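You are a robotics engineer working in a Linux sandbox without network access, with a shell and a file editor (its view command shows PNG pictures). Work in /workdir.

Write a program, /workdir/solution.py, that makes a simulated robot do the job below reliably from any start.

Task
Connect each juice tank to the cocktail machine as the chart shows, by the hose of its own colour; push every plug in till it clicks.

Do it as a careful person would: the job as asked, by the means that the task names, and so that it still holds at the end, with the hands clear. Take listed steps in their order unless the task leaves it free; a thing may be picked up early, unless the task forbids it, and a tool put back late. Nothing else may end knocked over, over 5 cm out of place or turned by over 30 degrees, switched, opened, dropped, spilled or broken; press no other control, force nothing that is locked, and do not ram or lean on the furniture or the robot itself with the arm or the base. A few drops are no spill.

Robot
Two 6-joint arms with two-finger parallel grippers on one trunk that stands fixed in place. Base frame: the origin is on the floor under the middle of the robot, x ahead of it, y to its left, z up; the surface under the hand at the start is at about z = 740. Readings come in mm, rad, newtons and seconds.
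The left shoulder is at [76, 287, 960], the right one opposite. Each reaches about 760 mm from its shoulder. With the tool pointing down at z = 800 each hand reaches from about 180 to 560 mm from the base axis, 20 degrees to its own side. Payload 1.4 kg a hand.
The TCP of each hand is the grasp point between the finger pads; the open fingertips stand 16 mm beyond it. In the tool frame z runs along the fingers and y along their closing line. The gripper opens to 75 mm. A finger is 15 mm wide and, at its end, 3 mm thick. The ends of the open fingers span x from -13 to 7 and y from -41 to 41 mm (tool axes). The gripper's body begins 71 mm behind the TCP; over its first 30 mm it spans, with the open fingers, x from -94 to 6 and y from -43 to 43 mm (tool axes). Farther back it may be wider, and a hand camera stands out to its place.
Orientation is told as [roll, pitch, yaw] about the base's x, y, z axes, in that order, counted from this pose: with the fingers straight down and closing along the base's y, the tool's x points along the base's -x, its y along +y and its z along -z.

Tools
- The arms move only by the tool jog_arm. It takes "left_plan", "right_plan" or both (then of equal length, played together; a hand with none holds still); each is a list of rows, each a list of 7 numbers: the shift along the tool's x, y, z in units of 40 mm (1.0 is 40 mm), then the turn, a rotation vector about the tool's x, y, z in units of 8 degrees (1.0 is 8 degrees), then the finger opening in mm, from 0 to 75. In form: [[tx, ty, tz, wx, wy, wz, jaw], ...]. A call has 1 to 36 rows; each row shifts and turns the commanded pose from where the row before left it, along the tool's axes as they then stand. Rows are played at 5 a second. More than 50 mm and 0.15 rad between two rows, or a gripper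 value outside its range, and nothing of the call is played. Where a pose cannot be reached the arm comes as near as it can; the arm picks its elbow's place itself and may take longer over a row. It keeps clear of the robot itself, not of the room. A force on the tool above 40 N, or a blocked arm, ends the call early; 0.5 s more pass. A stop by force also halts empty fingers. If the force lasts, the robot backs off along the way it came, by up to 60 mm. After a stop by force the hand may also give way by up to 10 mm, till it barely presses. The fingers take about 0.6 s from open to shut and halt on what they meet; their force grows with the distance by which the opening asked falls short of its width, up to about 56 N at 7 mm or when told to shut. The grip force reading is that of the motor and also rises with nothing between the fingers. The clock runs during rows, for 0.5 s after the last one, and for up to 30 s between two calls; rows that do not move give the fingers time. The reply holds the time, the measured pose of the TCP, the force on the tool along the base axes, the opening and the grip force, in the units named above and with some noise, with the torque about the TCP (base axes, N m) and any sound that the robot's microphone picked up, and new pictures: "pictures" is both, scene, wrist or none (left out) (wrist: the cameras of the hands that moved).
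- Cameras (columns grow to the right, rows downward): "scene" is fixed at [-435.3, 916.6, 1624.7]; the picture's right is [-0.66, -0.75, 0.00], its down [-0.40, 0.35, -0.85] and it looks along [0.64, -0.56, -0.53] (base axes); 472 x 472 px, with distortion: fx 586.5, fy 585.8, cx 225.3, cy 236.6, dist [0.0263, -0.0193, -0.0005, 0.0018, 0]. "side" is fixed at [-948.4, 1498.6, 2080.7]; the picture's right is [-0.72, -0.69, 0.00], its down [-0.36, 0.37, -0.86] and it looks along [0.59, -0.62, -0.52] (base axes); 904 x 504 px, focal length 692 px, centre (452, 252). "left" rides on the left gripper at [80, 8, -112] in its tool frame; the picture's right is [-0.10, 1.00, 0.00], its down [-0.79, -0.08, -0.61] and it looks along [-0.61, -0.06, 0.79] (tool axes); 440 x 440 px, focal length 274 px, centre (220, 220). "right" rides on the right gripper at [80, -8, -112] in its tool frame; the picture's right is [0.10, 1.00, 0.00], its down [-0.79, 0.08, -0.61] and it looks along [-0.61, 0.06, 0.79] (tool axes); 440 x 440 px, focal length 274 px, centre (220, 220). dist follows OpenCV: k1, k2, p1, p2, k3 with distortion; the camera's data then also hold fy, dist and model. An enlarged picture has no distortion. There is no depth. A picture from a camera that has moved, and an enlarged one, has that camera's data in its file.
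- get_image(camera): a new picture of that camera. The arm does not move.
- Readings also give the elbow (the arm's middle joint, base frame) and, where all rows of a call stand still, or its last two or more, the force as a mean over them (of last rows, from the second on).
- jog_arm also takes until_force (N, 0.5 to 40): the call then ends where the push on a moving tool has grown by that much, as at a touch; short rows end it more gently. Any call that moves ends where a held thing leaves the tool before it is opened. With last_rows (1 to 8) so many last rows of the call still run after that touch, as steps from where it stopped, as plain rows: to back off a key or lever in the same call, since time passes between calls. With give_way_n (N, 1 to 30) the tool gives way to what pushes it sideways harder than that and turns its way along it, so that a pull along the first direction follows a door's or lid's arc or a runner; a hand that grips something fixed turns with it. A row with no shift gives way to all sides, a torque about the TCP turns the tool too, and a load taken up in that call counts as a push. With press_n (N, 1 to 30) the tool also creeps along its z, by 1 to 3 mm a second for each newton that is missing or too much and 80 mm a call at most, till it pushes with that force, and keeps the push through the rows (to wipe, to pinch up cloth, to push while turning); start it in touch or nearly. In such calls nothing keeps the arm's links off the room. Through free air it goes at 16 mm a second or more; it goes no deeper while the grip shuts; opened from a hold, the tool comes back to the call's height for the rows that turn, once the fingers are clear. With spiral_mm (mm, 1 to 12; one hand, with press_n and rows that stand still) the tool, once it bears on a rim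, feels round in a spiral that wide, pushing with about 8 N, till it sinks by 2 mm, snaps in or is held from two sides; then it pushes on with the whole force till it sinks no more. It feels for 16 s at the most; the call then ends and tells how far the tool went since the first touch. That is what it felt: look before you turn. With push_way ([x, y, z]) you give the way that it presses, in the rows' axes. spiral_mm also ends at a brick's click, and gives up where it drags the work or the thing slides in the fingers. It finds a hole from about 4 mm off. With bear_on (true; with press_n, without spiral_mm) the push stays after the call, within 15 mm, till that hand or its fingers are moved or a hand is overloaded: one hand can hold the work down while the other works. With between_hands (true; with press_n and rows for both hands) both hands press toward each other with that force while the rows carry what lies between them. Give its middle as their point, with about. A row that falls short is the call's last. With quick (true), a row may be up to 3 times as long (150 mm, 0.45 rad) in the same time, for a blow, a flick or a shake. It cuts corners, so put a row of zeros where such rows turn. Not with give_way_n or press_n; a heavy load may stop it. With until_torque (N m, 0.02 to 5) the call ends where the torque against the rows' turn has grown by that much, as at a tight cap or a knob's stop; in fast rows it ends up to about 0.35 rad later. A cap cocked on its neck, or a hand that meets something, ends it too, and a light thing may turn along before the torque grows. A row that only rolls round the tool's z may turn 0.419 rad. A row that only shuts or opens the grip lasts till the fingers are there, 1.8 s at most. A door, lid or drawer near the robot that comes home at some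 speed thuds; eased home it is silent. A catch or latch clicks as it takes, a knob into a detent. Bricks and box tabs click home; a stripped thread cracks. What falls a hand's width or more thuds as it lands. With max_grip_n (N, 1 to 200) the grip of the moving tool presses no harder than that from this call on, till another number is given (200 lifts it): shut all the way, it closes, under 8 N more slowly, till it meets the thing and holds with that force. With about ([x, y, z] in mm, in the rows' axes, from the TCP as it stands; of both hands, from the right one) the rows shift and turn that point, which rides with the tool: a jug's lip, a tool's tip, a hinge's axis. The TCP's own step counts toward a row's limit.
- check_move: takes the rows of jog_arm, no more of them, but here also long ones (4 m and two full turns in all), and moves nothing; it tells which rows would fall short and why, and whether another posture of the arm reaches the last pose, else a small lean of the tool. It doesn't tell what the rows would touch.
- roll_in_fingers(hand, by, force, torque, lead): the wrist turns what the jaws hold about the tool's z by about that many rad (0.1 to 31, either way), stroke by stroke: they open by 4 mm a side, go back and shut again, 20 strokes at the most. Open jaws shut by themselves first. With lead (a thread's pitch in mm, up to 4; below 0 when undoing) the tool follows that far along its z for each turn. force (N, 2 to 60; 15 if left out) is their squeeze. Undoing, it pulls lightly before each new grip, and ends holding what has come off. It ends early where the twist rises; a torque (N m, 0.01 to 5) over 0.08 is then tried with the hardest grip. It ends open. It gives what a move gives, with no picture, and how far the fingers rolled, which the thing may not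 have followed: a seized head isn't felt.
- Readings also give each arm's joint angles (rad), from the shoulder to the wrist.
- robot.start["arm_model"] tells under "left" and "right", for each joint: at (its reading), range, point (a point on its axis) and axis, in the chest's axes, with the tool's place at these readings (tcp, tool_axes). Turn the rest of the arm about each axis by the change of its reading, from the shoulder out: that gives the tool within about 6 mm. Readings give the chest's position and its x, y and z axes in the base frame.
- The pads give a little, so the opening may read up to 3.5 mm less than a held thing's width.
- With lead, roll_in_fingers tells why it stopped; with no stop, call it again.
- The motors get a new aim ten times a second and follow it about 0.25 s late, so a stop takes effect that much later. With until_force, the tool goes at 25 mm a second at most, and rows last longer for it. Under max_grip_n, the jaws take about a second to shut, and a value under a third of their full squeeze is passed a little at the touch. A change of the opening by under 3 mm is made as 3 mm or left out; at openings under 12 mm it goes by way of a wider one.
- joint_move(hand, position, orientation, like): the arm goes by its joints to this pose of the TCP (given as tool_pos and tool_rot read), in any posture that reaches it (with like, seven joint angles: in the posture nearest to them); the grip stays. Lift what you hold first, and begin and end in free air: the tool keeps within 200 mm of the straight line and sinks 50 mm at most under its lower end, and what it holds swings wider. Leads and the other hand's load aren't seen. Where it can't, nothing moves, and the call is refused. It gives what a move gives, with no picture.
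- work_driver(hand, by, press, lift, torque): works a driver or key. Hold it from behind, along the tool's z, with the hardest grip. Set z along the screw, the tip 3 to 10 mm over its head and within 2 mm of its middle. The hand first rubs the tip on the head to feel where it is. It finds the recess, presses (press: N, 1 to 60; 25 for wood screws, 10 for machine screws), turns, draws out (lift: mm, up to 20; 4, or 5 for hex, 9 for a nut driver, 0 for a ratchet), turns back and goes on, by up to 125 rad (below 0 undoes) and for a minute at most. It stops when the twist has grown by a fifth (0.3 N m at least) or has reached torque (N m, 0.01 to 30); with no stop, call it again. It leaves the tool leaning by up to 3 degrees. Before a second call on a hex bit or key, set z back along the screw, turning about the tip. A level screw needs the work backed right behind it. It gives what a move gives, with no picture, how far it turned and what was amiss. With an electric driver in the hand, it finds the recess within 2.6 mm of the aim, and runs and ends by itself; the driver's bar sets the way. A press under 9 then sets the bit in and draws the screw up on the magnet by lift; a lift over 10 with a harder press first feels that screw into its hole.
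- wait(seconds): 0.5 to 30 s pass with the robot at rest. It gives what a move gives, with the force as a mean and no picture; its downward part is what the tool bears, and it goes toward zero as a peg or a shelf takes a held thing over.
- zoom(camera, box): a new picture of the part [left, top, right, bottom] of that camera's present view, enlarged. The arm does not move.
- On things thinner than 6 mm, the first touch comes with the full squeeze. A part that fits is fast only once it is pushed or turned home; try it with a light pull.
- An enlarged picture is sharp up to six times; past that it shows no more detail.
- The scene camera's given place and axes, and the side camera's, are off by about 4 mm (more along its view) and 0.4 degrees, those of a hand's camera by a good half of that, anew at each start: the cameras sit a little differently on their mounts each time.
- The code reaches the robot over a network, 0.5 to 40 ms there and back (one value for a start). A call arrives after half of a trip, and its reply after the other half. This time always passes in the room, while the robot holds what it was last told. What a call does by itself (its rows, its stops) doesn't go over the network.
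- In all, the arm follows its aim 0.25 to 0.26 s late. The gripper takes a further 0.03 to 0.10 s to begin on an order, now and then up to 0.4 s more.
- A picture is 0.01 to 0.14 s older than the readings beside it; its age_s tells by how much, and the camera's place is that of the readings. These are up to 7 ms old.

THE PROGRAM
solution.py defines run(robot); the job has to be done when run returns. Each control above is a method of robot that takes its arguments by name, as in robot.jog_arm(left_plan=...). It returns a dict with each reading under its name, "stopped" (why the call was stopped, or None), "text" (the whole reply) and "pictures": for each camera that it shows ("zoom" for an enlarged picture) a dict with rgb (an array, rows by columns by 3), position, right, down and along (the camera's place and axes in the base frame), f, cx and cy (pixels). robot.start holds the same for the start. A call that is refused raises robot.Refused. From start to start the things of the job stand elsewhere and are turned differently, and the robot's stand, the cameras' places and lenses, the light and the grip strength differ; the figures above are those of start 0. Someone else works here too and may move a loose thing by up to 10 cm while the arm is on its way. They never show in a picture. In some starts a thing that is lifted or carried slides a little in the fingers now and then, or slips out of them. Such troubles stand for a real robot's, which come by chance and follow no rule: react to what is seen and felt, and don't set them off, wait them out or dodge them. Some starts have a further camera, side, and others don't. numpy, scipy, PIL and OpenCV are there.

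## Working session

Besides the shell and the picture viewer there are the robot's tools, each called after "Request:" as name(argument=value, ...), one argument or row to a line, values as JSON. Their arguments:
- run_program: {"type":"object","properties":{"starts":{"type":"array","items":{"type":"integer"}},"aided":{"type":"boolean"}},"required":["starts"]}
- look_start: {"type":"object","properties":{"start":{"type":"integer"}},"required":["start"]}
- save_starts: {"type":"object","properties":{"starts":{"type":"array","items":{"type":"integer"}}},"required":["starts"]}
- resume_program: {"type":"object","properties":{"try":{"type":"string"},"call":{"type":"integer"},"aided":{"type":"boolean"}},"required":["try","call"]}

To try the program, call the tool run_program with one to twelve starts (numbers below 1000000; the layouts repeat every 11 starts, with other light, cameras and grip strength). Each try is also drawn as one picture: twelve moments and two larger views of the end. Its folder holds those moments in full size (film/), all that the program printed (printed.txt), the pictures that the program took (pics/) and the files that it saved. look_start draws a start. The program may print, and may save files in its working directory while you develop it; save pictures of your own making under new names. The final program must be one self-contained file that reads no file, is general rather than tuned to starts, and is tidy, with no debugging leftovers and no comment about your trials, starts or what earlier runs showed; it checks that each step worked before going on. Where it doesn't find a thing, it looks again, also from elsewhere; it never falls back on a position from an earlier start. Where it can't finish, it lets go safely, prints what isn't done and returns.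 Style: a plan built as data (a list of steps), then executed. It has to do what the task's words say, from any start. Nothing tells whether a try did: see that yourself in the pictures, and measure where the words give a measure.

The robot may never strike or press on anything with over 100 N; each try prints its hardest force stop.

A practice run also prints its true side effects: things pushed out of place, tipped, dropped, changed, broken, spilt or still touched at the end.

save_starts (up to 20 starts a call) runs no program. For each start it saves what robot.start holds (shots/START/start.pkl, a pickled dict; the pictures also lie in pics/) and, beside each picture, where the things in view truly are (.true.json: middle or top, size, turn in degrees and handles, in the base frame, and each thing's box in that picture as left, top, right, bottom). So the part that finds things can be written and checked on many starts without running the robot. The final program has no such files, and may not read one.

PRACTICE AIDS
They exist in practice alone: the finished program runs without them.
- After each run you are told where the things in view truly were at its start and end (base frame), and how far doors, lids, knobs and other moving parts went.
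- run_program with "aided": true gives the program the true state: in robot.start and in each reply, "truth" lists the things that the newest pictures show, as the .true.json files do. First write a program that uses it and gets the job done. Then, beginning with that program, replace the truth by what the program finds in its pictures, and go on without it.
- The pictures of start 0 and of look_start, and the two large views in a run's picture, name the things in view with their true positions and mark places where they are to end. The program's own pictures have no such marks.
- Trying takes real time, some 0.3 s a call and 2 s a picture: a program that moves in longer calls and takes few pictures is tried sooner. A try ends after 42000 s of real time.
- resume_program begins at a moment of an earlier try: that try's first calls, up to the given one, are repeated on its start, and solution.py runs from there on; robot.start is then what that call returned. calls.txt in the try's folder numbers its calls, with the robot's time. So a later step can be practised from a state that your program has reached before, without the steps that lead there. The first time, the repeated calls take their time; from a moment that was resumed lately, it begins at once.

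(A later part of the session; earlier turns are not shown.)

View /workdir/tmp/a.png

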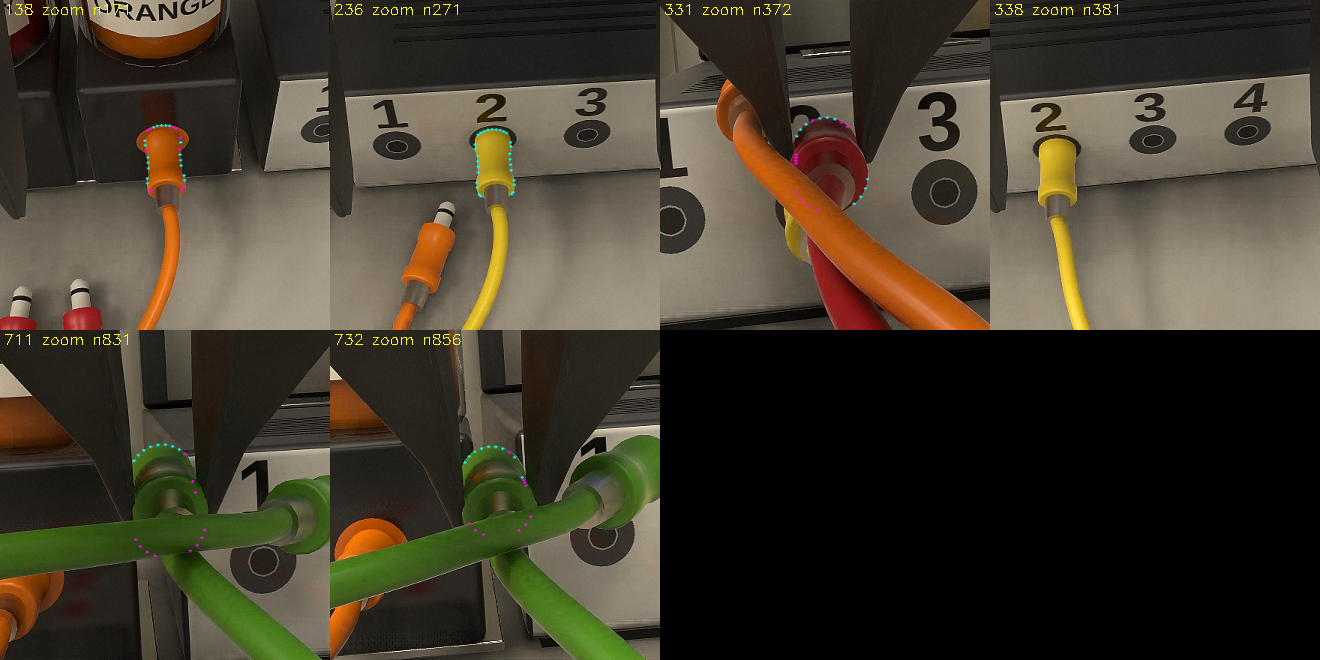

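```bash
cd /workdir; ls; wc -l src/*; cat build.sh; cat src/01_head.py src/02_geom.py src/03_view.py
```

```text
build.sh
dev
pics
runs
shots
solution.py
src
start0
tmp
   64 src/01_head.py
   69 src/02_geom.py
  121 src/03_view.py
  101 src/04_machine.py
  121 src/05_plugs.py
   81 src/06_chart.py
  344 src/07_arm.py
  418 src/08_job.py
   30 src/dbg.py
 1349 total
#!/bin/bash
# usage: build.sh [experiment.py]
cd /workdir
cat src/0*.py > dev/core.py; cat src/dbg.py >> dev/core.py
if [ -n "$1" ]; then cat dev/core.py $1 > solution.py; else sed 's/^def run(robot):$/def main(robot):/' src/0*.py > solution.py; cat src/dbg.py >> solution.py; fi
"""Connect each juice tank to the cocktail machine as the chart shows.

All places are told in the machine's frame, in mm: its origin lies on the table under the middle
of the row of ports, x points into the machine, y to the left, z up. Each arm learns how its
readings relate to that frame by watching the machine's front with its hand camera.
"""
from contextlib import suppress

import cv2
import numpy as np
from scipy.optimize import linear_sum_assignment
from scipy.spatial.transform import Rotation

# The machine. Sockets 0-2 and 9-11 are the tanks', 3-8 are the ports 1 to 6.
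SOCKET_Y = np.array([350, 270, 190, 112.5, 67.5, 22.5, -22.5, -67.5, -112.5, -190, -270, -350])
SOCKET_Z = 40.0
SOCKETS = np.c_[np.zeros(12), SOCKET_Y, np.full(12, SOCKET_Z)]
IS_PORT = np.abs(SOCKET_Y) < 150
RING_RADIUS = np.where(IS_PORT, 11.0, 12.2)
PANEL_TOP, PANEL_BOTTOM, PANEL_HALF = 76.4, 6.4, 138.2
HUES = {"green": 96, "red": 357, "orange": 25, "yellow": 51, "blue": 218, "purple": 270}

# A plug. Its frame lies in the middle of its coloured body, with x toward the nose.
BODY_RADIUS, WAIST_RADIUS, BODY_HALF, NOSE_END, CRIMP_END = 8.5, 7.6, 14.0, 28.0, -24.0

# The hand, in the tool's frame.
FINGERTIP = np.array([6.0, 2.6, 16.0])  # the corner nearest the table; y counts from the pad
HAND_CORNERS = np.array([(x, sign * y, z) for sign in (1, -1) for x, y, z in
                         [(-13, 18, 16), (-94, 43, -71), (-94, 60, -101), (6, 60, -71)]])
PITCH = 46.0  # tilt of the fingers at which the hand clears the tanks and its camera the table
PINCH = np.array([0.0, 0.0, 12.0])  # where the pads hold a plug
TOOL_DOWN = np.diag([-1.0, 1.0, -1.0])
OPEN, WIDE = 27.0, 75.0

# The arm's six moving joints.
JOINTS = [0, 1, 3, 4, 5, 6]
FRICTION = np.array([0.010, 0.013, 0.018, 0.019, 0.015, 0.012])  # rad by which each one trails
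STIFFNESS = np.array([80, 80, 80, 10, 10, 10]) * 1000.0  # N mm per rad
MOST_LEAD = 0.46  # rad; a joint that trails much more than this counts as blocked

# Poses of the left hand as (position, yaw, pitch); the right hand's are their mirror images.
PARKED = ((-150, 340, 240), 0, 20)
LEARNING_POSES = [((-130, 150, 210), 0, 42), ((-150, 120, 170), 0, 0), ((-110, 300, 150), -10, 25),
                  ((-120, 200, 100), -30, 45), ((-140, 330, 140), 0, 0), ((-160, 230, 180), 0, 0)]
CHART_POSES = [((-60, 330, 380), 5, 58), ((-90, 290, 400), 10, 55), ((-90, 250, 400), -12, 55),
               ((-90, 400, 400), 20, 50)]

# Handling.
SEARCH = [(0, 0), (60, 0), (0, -140), (0, 140), (70, -140), (70, 140), (30, -280), (30, 280)]  # back, aside
BY_BODY = [(-2.5, PITCH), (-2.5, 25.0), (-2.5, 0.0)]  # where along a plug to pinch, at what pitch
BY_HOSE = [(-45.0, PITCH), (-45.0, 0.0)]
SURE = 0.6  # from here on a sighting counts as a plug
ROOM = 40.0  # what the fingers need between a loose plug and a connected hose
SPAN = 250.0  # how far apart a hose's plugs can lie
CARRY_HEIGHT = 75.0
SEEKING = np.array([(0, 0), (0, 1.4), (1.6, 0.4), (-1.6, 0.4), (0, -1.6)])  # off the socket in y and z
PUSHES = [  # the gap aimed at, the force forward and down (N), the joints' greatest lead (rad)
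    (6, 8, 0, MOST_LEAD), (1, 15, 1, MOST_LEAD), (1, 26, 3, MOST_LEAD), (1, 36, 5, 0.7), (1, 42, 8, 0.8)]


class Trouble(Exception):
    """A step did not work."""


# ---------------------------------------------------------------- geometry

def frame(position=(0, 0, 0), axes=None):
    matrix = np.eye(4)
    matrix[:3, 3] = position
    if axes is not None:
        matrix[:3, :3] = axes
    return matrix


def turn(vector):
    return cv2.Rodrigues(np.asarray(vector, float))[0]


def twist(step):
    """The frame of a shift (step[:3]) and a rotation vector (step[3:])."""
    return frame(step[:3], turn(step[3:]))


def untwist(matrix):
    return np.r_[matrix[:3, 3], Rotation.from_matrix(matrix[:3, :3]).as_rotvec()]


def between(a, b):
    """The twist that leads from frame a to frame b, in a's axes."""
    return untwist(np.linalg.inv(a) @ b)


def carry(matrix, points):
    return np.asarray(points) @ matrix[:3, :3].T + matrix[:3, 3]


def shifted(pose, x=0.0, y=0.0, z=0.0):
    return frame((x, y, z)) @ pose


def unit(vectors):
    return vectors / (np.linalg.norm(vectors, axis=-1, keepdims=True) + 1e-12)


def heading(yaw, rise=0.0):
    """Axes whose x is turned left by yaw and raised by rise (degrees)."""
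    return turn([0, 0, np.radians(yaw)]) @ turn([0, -np.radians(rise), 0])


def yaw_of(pose):
    return np.degrees(np.arctan2(pose[1, 0], pose[0, 0]))


def hand_pose(position, yaw, pitch):
    """The tool with its fingers swung forward from straight down by pitch, then turned by yaw."""
    return frame(position, heading(yaw, pitch) @ TOOL_DOWN)


def hand_angles(pose):
    """The yaw and pitch of a pose of the tool."""
    return np.degrees([np.arctan2(-pose[0, 1], pose[1, 1]), np.arctan2(-pose[2, 0], -pose[2, 2])])


def spread(shift, degrees):
    """A covariance of twists from their standard deviations."""
    return np.diag(np.r_[np.ones(3) * shift, np.radians(np.ones(3) * degrees)] ** 2)


def slopes(function, x, step=1e-5):
    value = function(x)
    return value, np.stack([(function(x + d) - value) / step for d in np.eye(len(x)) * step], -1)


# ---------------------------------------------------------------- pictures

def sample(image, pixels):
    flat = np.asarray(pixels, np.float32).reshape(-1, 2)
    padded = np.pad(flat, ((0, -len(flat) % 64 + 64), (0, 0))).reshape(-1, 64, 2)
    values = cv2.remap(image, padded, None, cv2.INTER_LINEAR, borderMode=cv2.BORDER_REPLICATE)
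    return values.ravel()[:len(flat)].reshape(np.shape(pixels)[:-1])


def grey_point(rgb):
    """The picture's own colour for grey things."""
    pixels = rgb[::3, ::3].reshape(-1, 3).astype(np.float32)
    top = pixels.max(1)
    plain = pixels[(top - pixels.min(1) < 0.27 * top) & (top < 250)]
    return np.median(plain[plain.max(1) >= np.percentile(plain.max(1), 50)], axis=0)


class View:
    """A white-balanced picture (1 is the table's brightness) and the camera's pose."""

    def __init__(self, picture, white=None, pose=None):
        self.white = grey_point(picture["rgb"]) if white is None else white
        rgb = (picture["rgb"] / self.white).astype(np.float32)
        self.raw = picture["rgb"]  # DBG
        self.grey = rgb.min(2)
        self.chroma = rgb.max(2) - self.grey
        hsv = cv2.cvtColor(rgb, cv2.COLOR_RGB2HSV)
        self.hue = hsv[..., 0]
        self.coloured = (hsv[..., 1] > 0.42) & (self.chroma > 0.14)
        self.f = picture["f"]
        self.centre = np.array([picture["cx"], picture["cy"]]) - 0.5
        self.size = np.array(rgb.shape[1::-1])
        self.hidden = np.zeros(rgb.shape[:2], np.float32)
        self.pose = pose

    def layer(self, name):
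        """How strongly each pixel shows this: "grey", "chroma" or the name of a colour."""
        if name not in HUES:
            return getattr(self, name)
        return self.chroma * np.exp(-(self.hue_gap(name) / 18) ** 4)

    def hue_gap(self, colour):
        return np.abs((self.hue - HUES[colour] + 180) % 360 - 180)

    def mask(self, colour):
        return self.coloured & (self.hue_gap(colour) < 13 + 7 * (HUES[colour] in range(90, 300)))

    def pixels(self, points):
        """Where points, given in the camera's axes, appear."""
        return self.f * points[..., :2] / np.maximum(points[..., 2:], 5.0) + self.centre

    def project(self, points):
        return self.pixels(carry(np.linalg.inv(self.pose), points))

    def rays(self, pixels):
        flat = (np.asarray(pixels) - self.centre) / self.f
        return unit(np.concatenate([flat, np.ones_like(flat[..., :1])], -1))

    def at_height(self, pixels, z):
        rays = self.rays(pixels) @ self.pose[:3, :3].T
        reach = (z - self.pose[2, 3]) / np.minimum(rays[..., 2:], -0.02)
        return self.pose[:3, 3] + rays * reach

    def shows(self, pixels, margin=3):
        inside = ((pixels > margin) & (pixels < self.size - 1 - margin)).all(-1)
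        return inside & (sample(self.hidden, pixels) < 0.5)

    def hide(self, corners):
        """Marks the convex thing with these corners (camera axes) as blocking the view."""
        hull = cv2.convexHull(self.pixels(corners).clip(-9000, 9000).astype(np.int32))
        cv2.fillConvexPoly(self.hidden, hull, 1.0)

    def edges(self, name, pixels, normals, reach):
        """Along each normal: the offset of the steepest fall of a layer, and its height."""
        steps = np.arange(-reach - 1, reach + 1.01, 0.5)
        profile = sample(self.layer(name), pixels[:, None] + steps[:, None] * normals[:, None])
        fall, steps = profile[:, :-4] - profile[:, 4:], steps[2:-2]
        best = (fall * (1 - 0.4 * (steps / reach) ** 2)).argmax(1)
        height = fall[np.arange(len(best)), best]
        near = np.abs(steps - steps[best, None]) < 1.6
        weight = np.clip(fall - 0.5 * height[:, None], 0, None) * near
        return (weight @ steps) / (weight.sum(1) + 1e-9), height


def fit_outline(view, place, outline, covariance, reaches, start=None, noise=0.5):
    """Moves a model till its outline lies on the picture's edges.

    place(x) is the model's frame in the camera's axes, with x scattered about zero by covariance.
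    outline(eye) gives points, tangents, the side on which the layer falls, and the layers' names.
    Returns x, the information that the picture gave about it, which points show and which fit.
    """
    prior = np.linalg.inv(covariance)
    x = np.zeros(len(prior)) if start is None else np.array(start, float)
    for reach in reaches:
        model = place(x)
        points, tangents, sides, names = outline(np.linalg.inv(model)[:3, 3])
        pixels, ahead, aside = (view.pixels(carry(model, points + 0.1 * d))
                                for d in (0, tangents, sides))
        normals = unit((ahead - pixels) @ [[0, -1], [1, 0]])
        normals *= np.sign(((aside - pixels) * normals).sum(1))[:, None]
        shown = view.shows(pixels) & (carry(model, points)[:, 2] > 30)
        offsets, heights = np.zeros((2, len(points)))
        for name in set(names[shown]):
            part = shown & (names == name)
            offsets[part], heights[part] = view.edges(name, pixels[part], normals[part], reach)
        found = heights > 0.07
        targets = pixels + offsets[:, None] * normals
        gaps, jacobian = slopes(
            lambda y: ((view.pixels(carry(place(y), points)) - targets) * normals).sum(1), x)
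        step = np.zeros(len(x))
        for slack in np.geomspace(reach / 2, max(reach / 8, noise), 6):
            left = gaps + jacobian @ step
            weight = found / (1 + (left / slack) ** 2) ** 2 / (2 * noise) ** 2
            information = jacobian.T @ (jacobian * weight[:, None])
            step = -np.linalg.solve(information + prior, jacobian.T @ (weight * gaps) + prior @ x)
        x = x + step
    fits = found & (np.abs(gaps + jacobian @ step) < 2 * noise)
    view.marks = getattr(view, "marks", []) + [(view.pixels(carry(place(x), points))[shown], fits[shown])]  # DBG
    return x, information, shown, fits
```

```bash
cd /workdir; cat src/08_job.py
```

```text
# ---------------------------------------------------------------- where plugs and hands go

def seated(socket, gap=0.0):
    """The frame of a plug that is in this socket, or this far from being home."""
    return frame(SOCKETS[socket] - (BODY_HALF + gap) * AHEAD)


def bow(sockets):
    """The points of the table over which a hose runs from these one or two sockets."""
    first, last = SOCKET_Y[sockets[0]], SOCKET_Y[sockets[-1]]
    angles = np.linspace(0, np.pi, 80)
    return np.c_[-40 - 115 * np.sin(angles), (first + last + (first - last) * np.cos(angles)) / 2]


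def room(plug, bows, enclosed=0.0):
    """How far, up to ROOM, a lying plug is from these hoses; less enclosed if one runs round it."""
    zone = carry(plug, np.outer((-25, -5, 15), AHEAD))[:, None, :2]
    distance = min([ROOM] + [np.linalg.norm(zone - points, axis=2).min() for points in bows])
    return distance - enclosed * any(np.prod(points[[0, -1], 1] - plug[1, 3]) < 0 for points in bows)


def grasp_pose(plug, along, yaw, pitch):
    """The hand with its fingertips beside a plug's axis and just over what the plug lies on."""
    pose = hand_pose((0, 0, 0), yaw, pitch)
    x, y, _ = carry(plug, along * AHEAD) - carry(pose, PINCH)
    height = max(plug[2, 3] - 8.0, 1.0) if along > -BODY_HALF else 0.5
    return shifted(pose, x, y, height - carry(pose, FINGERTIP)[2])


def grips(plug, styles):
    """Ways to take a plug, as (hand's pose, plug's frame in the tool's once held, opening)."""
    own = yaw_of(plug)
    for along, pitch in styles:
        for yaw in [own] + [own - np.copysign(180, own)] * (pitch == 0):
            for swing in dict.fromkeys(-np.clip(yaw, -most, most) for most in (0, 15, 30)):
                hand = grasp_pose(plug, along, yaw + swing, pitch)
                held = np.linalg.inv(grasp_pose(plug, along, yaw, pitch)) @ plug
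                yield hand, held, OPEN + 0.6 * abs(swing)


def beside_neighbours(hand, jaw, plug, others):
    """The hand's pose, moved sideways so that a finger comes down between two close plugs."""
    lines = [carry(np.linalg.inv(plug) @ other, np.outer(np.arange(-24, 25, 6), AHEAD))
             for other in others]
    points = np.vstack([np.zeros((0, 3))] + lines)
    aside = points[(np.abs(points[:, 0] + 6) < 14) & (np.abs(points[:, 1]) > 10), 1]
    finger = (jaw + FINGERTIP[1]) / 2
    left, right = (min(np.r_[2 * finger, sign * aside[sign * aside > 0]]) / 2 for sign in (1, -1))
    return shifted(hand, *plug[:3, 1] * np.clip(left - right, -5.5, 5.5))


def clears_plugs(hand, jaw, sockets):
    """Whether the open fingers can come down to this pose beside the plugs in these sockets."""
    x, y, _ = carry(hand, [(x, side * (jaw / 2 + 4), z) for x, z in [(-13, 16), (-15, -10), (7, -20)]
                           for side in (-1, -0.5, 0, 0.5, 1)]).T
    return not any(((x > -42) & (np.abs(y - SOCKET_Y[socket]) < 11)).any() for socket in sockets)


def upright(held):
    """A held plug's frame, rolled about its axis so that the fingers close level."""
    x = held[:3, 0]
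    y = unit([0, 1, 0] - x * x[1]) * np.sign(held[1, 1])
    return frame(held[:3, 3], np.c_[x, y, np.cross(x, y)])


def side_of(y):
    return "left" if y > 0 else "right"


# ---------------------------------------------------------------- the job

class Job:
    """The two arms, and what is known of the machine and the hoses."""

    def __init__(self, robot):
        self.arms = {side: Arm(robot, side) for side in ("left", "right")}
        self.active = None
        self.views = []  # pictures of the bare machine
        self.links = {}  # colour: (port's socket, tank's socket)
        self.plugged = {}  # socket: colour
        self.clicked = set()
        self.last_seen = {}  # colour: y

    # -------- moving and looking

    def use(self, side):
        """The arm of this side; the other one makes room."""
        arm = self.arms[side]
        if arm is not self.active:
            self.park("left" if side == "right" else "right")
            self.active = arm
            arm.relax()
        return arm

    def park(self, side):
        arm = self.arms[side]
        arm.relax()
        arm.rise()
        arm.jaw = WIDE
        arm.move(arm.mirrored(*PARKED))

    def look(self, arm, held=None):
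        plugs = [seated(socket) for socket in self.plugged]
        return arm.look(plugs if held is None else plugs + [arm.pose @ held])

    def learn(self, side):
        """Lets an arm learn where it stands, from several views of the machine."""
        arm, shots = self.use(side), []
        arm.rise()
        arm.jaw = WIDE
        for back in (0, 20, -15):
            for pose in LEARNING_POSES:
                arm.move(shifted(arm.mirrored(*pose), x=-back))
                shots.append((arm.photograph(), arm.joints))
            if arm.kinematics.find_mount([view for view, _ in shots], arm.reading("opening")):
                break
        arm.kinematics.forget()
        located = [view for view, joints in shots if arm.kinematics.correct(view, joints)]
        self.views += located
        if len(located) < 3:
            raise Trouble(f"the {side} camera doesn't find the machine")

    def read_chart(self):
        tanks, figures = tank_sockets(self.views), port_figures(self.views)
        for side in self.arms:
            arm = self.use(side)
            for pose in CHART_POSES:
                arm.move(arm.mirrored(*pose))
                ports = chart_ports(arm.photograph(), figures)
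                if ports:
                    self.links = {colour: (ports[colour], tanks[colour]) for colour in HUES}
                    return
        raise Trouble("the chart can't be read")

    def scan(self, y, back=0.0):
        """Looks down at the table; returns the view and its loose plugs as (colour, pose, how sure)."""
        near = abs(y) < 75 and self.active is not None
        arm = self.use(self.active.side if near else side_of(y))
        arm.rise()
        arm.jaw = WIDE
        arm.move(hand_pose((-90 - back, np.clip(y, -500, 500), 160), 0, 0))
        view = self.look(arm)
        seen = [(colour, *plug) for colour in HUES for plug in find_plugs(view, colour)]
        for colour in HUES:
            places = [pose[1, 3] for own, pose, sure in seen if own == colour and sure > SURE]
            if places:
                self.last_seen[colour] = np.mean(places)
        print("  scan", round(y), view.located, [(c[0], *p[:2, 3].round().astype(int).tolist(), round(yaw_of(p)), round(float(q), 1)) for c, p, q in seen])  # DBG
        return view, seen

    def gap(self, view, colour, socket):
        """How far the plug in a socket is from being home, or None if there is none."""
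        close = self.active.zoom(view, seated(socket)[:3, 3], 3)
        marks = plug_marks(close, seated(socket)[:3, 3], AHEAD, np.arange(-13, 0, 2), (-4, 0, 4), 0)
        share = sample(close.mask(colour).astype(np.float32), marks).mean()
        if share < (0.15 if socket in self.clicked else 0.5):
            return None
        plug, fit = fit_plug(close, colour, seated(socket, 2), (4, 0.8, 0.5, 1.5, 1.5), (24, 12, 6, 3))
        print("  gap", socket, round(share, 2), plug[:3, 3] - seated(socket)[:3, 3], round(fit, 2), socket in self.clicked)  # DBG
        return -BODY_HALF - plug[0, 3]

    def find(self, colour, socket):
        """The loose end of a hose that belongs in a socket, and the plugs that lie around it."""
        port, tank = self.links[colour]
        wanted = 2 - list(self.plugged.values()).count(colour)
        near, seen = self.last_seen.get(colour, SOCKET_Y[tank]), []
        for back, aside in SEARCH:
            found, seen = seen + self.scan(near + aside, back)[1], []
            for plug in sorted(found, key=lambda plug: -plug[2]):
                if all(np.linalg.norm(plug[1][:3, 3] - other[1][:3, 3]) > 13 for other in seen):
                    seen.append(plug)
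            ends = [pose for own, pose, sure in seen if own == colour and sure > SURE][:wanted]
            if len(ends) == wanted:
                break
        ends = ends or [pose for own, pose, _ in seen if own == colour][:1]
        if not ends:
            raise Trouble(f"no loose {colour} plug is to be seen")
        way, outward = sum(end[:3, 0] for end in ends), np.sign(SOCKET_Y[tank] - SOCKET_Y[port])
        ends.sort(key=lambda end: outward * np.cross(way, carry(end, -100 * AHEAD))[2])
        end, other = (ends[0], ends[-1]) if socket == port else (ends[-1], ends[0])
        self.last_seen[colour] = other[1, 3]
        return end, [pose for _, pose, _ in seen if pose is not end]

    # -------- room for the fingers

    def bows(self, coming=None):
        """The hoses that hang from the machine, and that of the colour which comes next."""
        hoses = [[s for s in sockets if s in self.plugged or colour == coming]
                 for colour, sockets in self.links.items()]
        return [bow(sockets) for sockets in hoses if sockets]

    def spots(self, colour, plug, bows):
        """Places for a loose plug, the best first: with room, close by, toward its own tank."""
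        tethers = [SOCKET_Y[socket] for socket, own in self.plugged.items() if own == colour]
        tank = SOCKET_Y[self.links[colour][1]]
        spots = [frame((x, y, BODY_RADIUS)) for x in (-65, -80, -95)
                 for y in np.clip(plug[1, 3] + np.arange(-240, 241, 6), -480, 480)
                 if all(abs(y - tether) < SPAN for tether in tethers)]
        return sorted(spots, key=lambda spot: 0.04 * np.linalg.norm(spot[:2, 3] - plug[:2, 3])
                      + 0.03 * abs(spot[1, 3] - tank) - room(spot, bows, 20))

    def make_room(self, colour, seen):
        """Shifts a plug over which the hose of this colour would run; tells whether there was one."""
        bows = self.bows(colour)
        tight = [(own, pose) for own, pose, sure in seen
                 if own != colour and sure > SURE and room(pose, bows, 20) < ROOM - 10]
        for own, pose in sorted(tight, key=lambda plug: -abs(plug[1][1, 3])):
            if room(self.spots(own, pose, bows)[0], bows, 20) > room(pose, bows, 20) + 8:
                others = [other for _, other, _ in seen if other is not pose]
                self.shift(own, pose, others, bows, BY_BODY + BY_HOSE)
                return True
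        return False

    def shift(self, colour, plug, others, bows, styles):
        """Lays a plug where it can be taken from behind, as nearly facing the machine as can be."""
        spot, yaw = self.spots(colour, plug, bows)[0], yaw_of(plug)
        print("  shift", colour, plug[:2, 3], round(yaw), "to", spot[:2, 3])  # DBG
        goals = [spot @ frame(axes=heading(yaw - np.clip(yaw, -most, most))) for most in (180, 90, 45)]
        for side in sorted(self.arms, key=lambda side: side != side_of(plug[1, 3] + spot[1, 3])):
            arm = self.use(side)
            for goal in goals:
                for hand, held, jaw in grips(plug, styles):
                    down = goal @ np.linalg.inv(upright(held))
                    if self.can_take(arm, hand, jaw, shifted(down, z=20), down):
                        held = self.pick(arm, colour, plug, others, hand, held, jaw)
                        self.lay(arm, held, goal)
                        return
        raise Trouble(f"the {colour} plug lies out of reach")

    # -------- handling a plug

    def can_take(self, arm, hand, jaw, *onward):
        return clears_plugs(hand, jaw, self.plugged) and \
            arm.reaches(shifted(hand, z=100), shifted(hand, x=-4, z=45), hand, *onward)

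    def pick(self, arm, colour, plug, others, hand, held, jaw):
        """Looks closely at a plug and takes it; returns its frame in the tool's."""
        arm.jaw = jaw
        arm.move(shifted(hand, z=100), shifted(hand, z=45))
        view = self.look(arm)
        seen, fit = fit_plug(view, colour, plug, (3, 3, 2, 4, 6), (8, 4, 2.5, 2))
        print("  hover", seen[:3, 3], round(yaw_of(seen)), round(np.degrees(seen[2, 0])), round(fit, 2), view.located, "hand", round(yaw_of(hand @ frame(axes=TOOL_DOWN))), round(np.degrees(np.arccos(-hand[2, 2]))), held[:3, 3])  # DBG
        if fit < 0.4:
            raise Trouble(f"the {colour} plug isn't where it was seen")
        along = (np.linalg.inv(held) @ np.r_[PINCH, 1])[0]
        swing = yaw_of(seen @ np.linalg.inv(plug))
        hand = grasp_pose(seen, along, *np.add(hand_angles(hand), (swing, 0)))
        hand = beside_neighbours(hand, jaw, seen, others) if along > -BODY_HALF else hand
        arm.glide(shifted(hand, z=22), 9 * hand[:3, 1] + [0, 0, 18], PINCH, (2.0, 1.2, 2.0))
        arm.go_on(hand, 6)
        show("  down", arm, between(hand, arm.pose)[:3], arm.pose[2, 3] - hand[2, 3])  # DBG
        if arm.force[2] > 7:
            arm.relax()
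        held = np.linalg.inv(arm.pose) @ hand @ held
        held[1, 3] = 0.0
        arm.set_jaw(0 if along > -BODY_HALF else 3)
        show("  shut", arm)  # DBG
        if not (12.5 < arm.reading("opening") < 18.5 if along > -BODY_HALF else 3.5 < arm.reading("opening") < 12):
            raise Trouble(f"the fingers didn't close on the {colour} plug")
        return held

    def lay(self, arm, held, goal):
        """Draws a held plug off the machine and lays it down; a short way it slides, pushing others aside."""
        start, down = arm.pose, goal @ np.linalg.inv(upright(held))
        short = np.linalg.norm((start @ held)[:3, 3] - goal[:3, 3]) < 75
        level = down[2, 3] + (3 if short else CARRY_HEIGHT - BODY_RADIUS)
        back = shifted(start, min(0, -65 - (start @ held)[0, 3]), 0, 3)
        arm.move(back, shifted(back, z=level - back[2, 3]), shifted(down, z=level - down[2, 3]),
                 shifted(down, z=2), step=12)
        show("  laid", arm)  # DBG
        arm.set_jaw(OPEN + 10)
        arm.rise()

    def fetch(self, colour, socket, afresh):
        """Puts a loose plug into a socket, or first lays it better if that can't be done."""
        plug, others = self.find(colour, socket)
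        bows, home = self.bows(), seated(socket, 20)
        better = room(self.spots(colour, plug, bows)[0], bows) - room(plug, bows)
        if not afresh and (room(plug, bows) > ROOM - 14 or better < 8):
            for side in sorted(self.arms, key=lambda side: side != side_of(plug[1, 3] + home[1, 3])):
                arm = self.use(side)
                for hand, held, jaw in grips(plug, BY_BODY[:1]):
                    if self.can_take(arm, hand, jaw, shifted(hand, z=60), home @ np.linalg.inv(upright(held))):
                        self.insert(arm, colour, socket, self.pick(arm, colour, plug, others, hand, held, jaw))
                        return
        self.shift(colour, plug, others, bows, BY_HOSE + BY_BODY if afresh else BY_BODY + BY_HOSE)

    def measure(self, arm, colour, held):
        """The frame of the held plug in the tool's, as the camera shows it now."""
        view = self.look(arm, held)
        close = arm.zoom(view, (arm.pose @ held)[:3, 3], 3)
        plug, fit = fit_plug(close, colour, arm.pose @ held, (3, 2, 3, 6, 2), (24, 12, 6, 3))
        print("  held", between(arm.pose @ held, plug) * [1, 1, 1, 57, 57, 57], round(fit, 2), view.located, getattr(view, "surprise", np.zeros(3))[:3])  # DBG
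        held = upright(np.linalg.inv(arm.pose) @ plug)
        along, _, above = carry(np.linalg.inv(held), PINCH)
        pitch = hand_angles(np.linalg.inv(held))[1]
        if fit < 0.4 or not (-14 < along < 1.5 and above < 6 and 37 < pitch < 60):
            raise Trouble(f"the {colour} plug doesn't sit well in the fingers")
        return held

    def insert(self, arm, colour, socket, held):
        """Lifts the held plug, brings it to a socket and pushes it in."""
        slack = np.sign(SOCKET_Y[list(self.links[colour])].mean() - SOCKET_Y[socket])
        outward = np.sign(SOCKET_Y[socket] - 300 * arm.sign)

        def hand(gap, y=0.0, z=0.0):
            return shifted(seated(socket, gap), 0, y, z) @ np.linalg.inv(upright(held))

        x, _, z = (arm.pose @ held)[:3, 3]
        arm.move(shifted(arm.pose, min(0, -50 - x) / 2, 0, 10),
                 shifted(arm.pose, min(0, -50 - x), 0, CARRY_HEIGHT - z), step=15)
        try:
            for offset in SEEKING:
                y, z = offset + np.median(arm.offsets, axis=0)
                arm.move(hand(36, 38 * slack, 28), step=20)
                held = self.measure(arm, colour, held)
                arm.move(hand(34, 7 * outward, 24), hand(34, 7 * outward), step=15)
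                self.look(arm, held)
                arm.glide(hand(19, y, z), (-15, 7 * outward, 0), carry(held, NOSE), (1.5, 0.7, 0.7))
                show("  aimed", arm, carry(arm.pose @ held, NOSE) - SOCKETS[socket])  # DBG
                arm.go_on(hand(12, y, z), 3)
                if self.press(arm, socket, held, hand(0, y, z)):
                    self.plugged[socket] = colour
                    arm.let_go()
                    return
                arm.move(hand(32, 0, 2), step=10)
            raise Trouble(f"the {colour} plug doesn't find its socket")
        except Trouble:
            if arm.reading("opening") > 8:
                self.lay(arm, held, self.spots(colour, arm.pose @ held, self.bows(colour))[0])
            raise

    def press(self, arm, socket, held, home):
        """Presses harder and harder till the plug clicks; tells whether its nose is in."""
        def nose():
            return carry(arm.pose @ held, NOSE) - SOCKETS[socket]

        show("  touch", arm, nose())  # DBG
        trim = 0.0
        for gap, forward, down, most in PUSHES:
            free = arm.push(shifted(home, -gap), carry(held, NOSE), (forward, 0, trim - down), most)
            show(f"  push {forward}", arm, nose(), arm.heard)  # DBG
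            if "snap" in arm.heard or "click" in arm.heard:
                self.clicked.add(socket)
            if socket in self.clicked or nose()[0] < 3.5 or arm.reading("opening") < 8:
                break
            trim += 0.8 * (arm.force[2] - down) * free
        arm.steer([arm.joints], 40)
        arm.relax()
        show("  eased", arm, nose())  # DBG
        if socket in self.clicked:
            arm.offsets.append(nose()[1:].clip(-2.5, 2.5))
        return socket in self.clicked or nose()[0] > 5.5

    def press_again(self, colour, socket, gap):
        """Takes a plug that sticks out of its socket, and pushes it home."""
        arm, plug = self.use(side_of(SOCKET_Y[self.links[colour][1]])), seated(socket, gap)
        self.clicked.discard(socket)
        held = self.pick(arm, colour, plug, [], *next(grips(plug, BY_BODY[:1])))
        self.press(arm, socket, held, shifted(arm.pose, gap))
        arm.let_go()

    # -------- the steps

    def connect(self, colour, socket):
        """Looks at a socket and does what it needs next, till its plug is seen to be home."""
        failures = shifts = 0
        for _ in range(12):
            try:
                view, seen = self.scan(SOCKET_Y[socket])
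                gap = self.gap(view, colour, socket)
                if gap is None:
                    self.plugged.pop(socket, None)
                    self.clicked.discard(socket)
                    shifts += 1
                    if shifts > 4 or not self.make_room(colour, seen):
                        self.fetch(colour, socket, failures % 3 == 2)
                    continue
                self.plugged[socket] = colour
                if gap < (4.0 if socket in self.clicked else 1.5):
                    return
                self.press_again(colour, socket, gap)
            except Trouble as trouble:
                print(f"Trying again: {trouble}.")
                failures += 1
                self.active.let_go()
        raise Trouble(f"the {colour} plug isn't home in its {'port' if IS_PORT[socket] else 'tank'}")


def hose_steps(job):
    """From the inner tanks outward, so that no hose is laid over loose plugs; the port's end first."""
    colours = sorted(job.links, key=lambda colour: abs(SOCKET_Y[job.links[colour][1]]))
    return [(job.connect, colour, socket) for colour in colours for socket in job.links[colour]]


def execute(steps):
    """Does the steps in their order; returns what went wrong in them."""
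    troubles = []
    for action, *arguments in steps:
        print("STEP", action.__name__, arguments, "call", action.__self__.arms["left"].robot._n)  # DBG
        try:
            action(*arguments)
        except Trouble as trouble:
            print("FAILED", trouble)  # DBG
            troubles.append(trouble)
    return troubles


def run(robot):
    job = Job(robot)
    troubles = execute([(job.learn, "right"), (job.learn, "left"), (job.read_chart,)])
    if job.links:
        connect = hose_steps(job)
        troubles = execute(connect)
        troubles = execute(connect)
    troubles += execute([(job.park, side) for side in job.arms])
    for trouble in troubles:
        print(f"Not done: {trouble}.")
```

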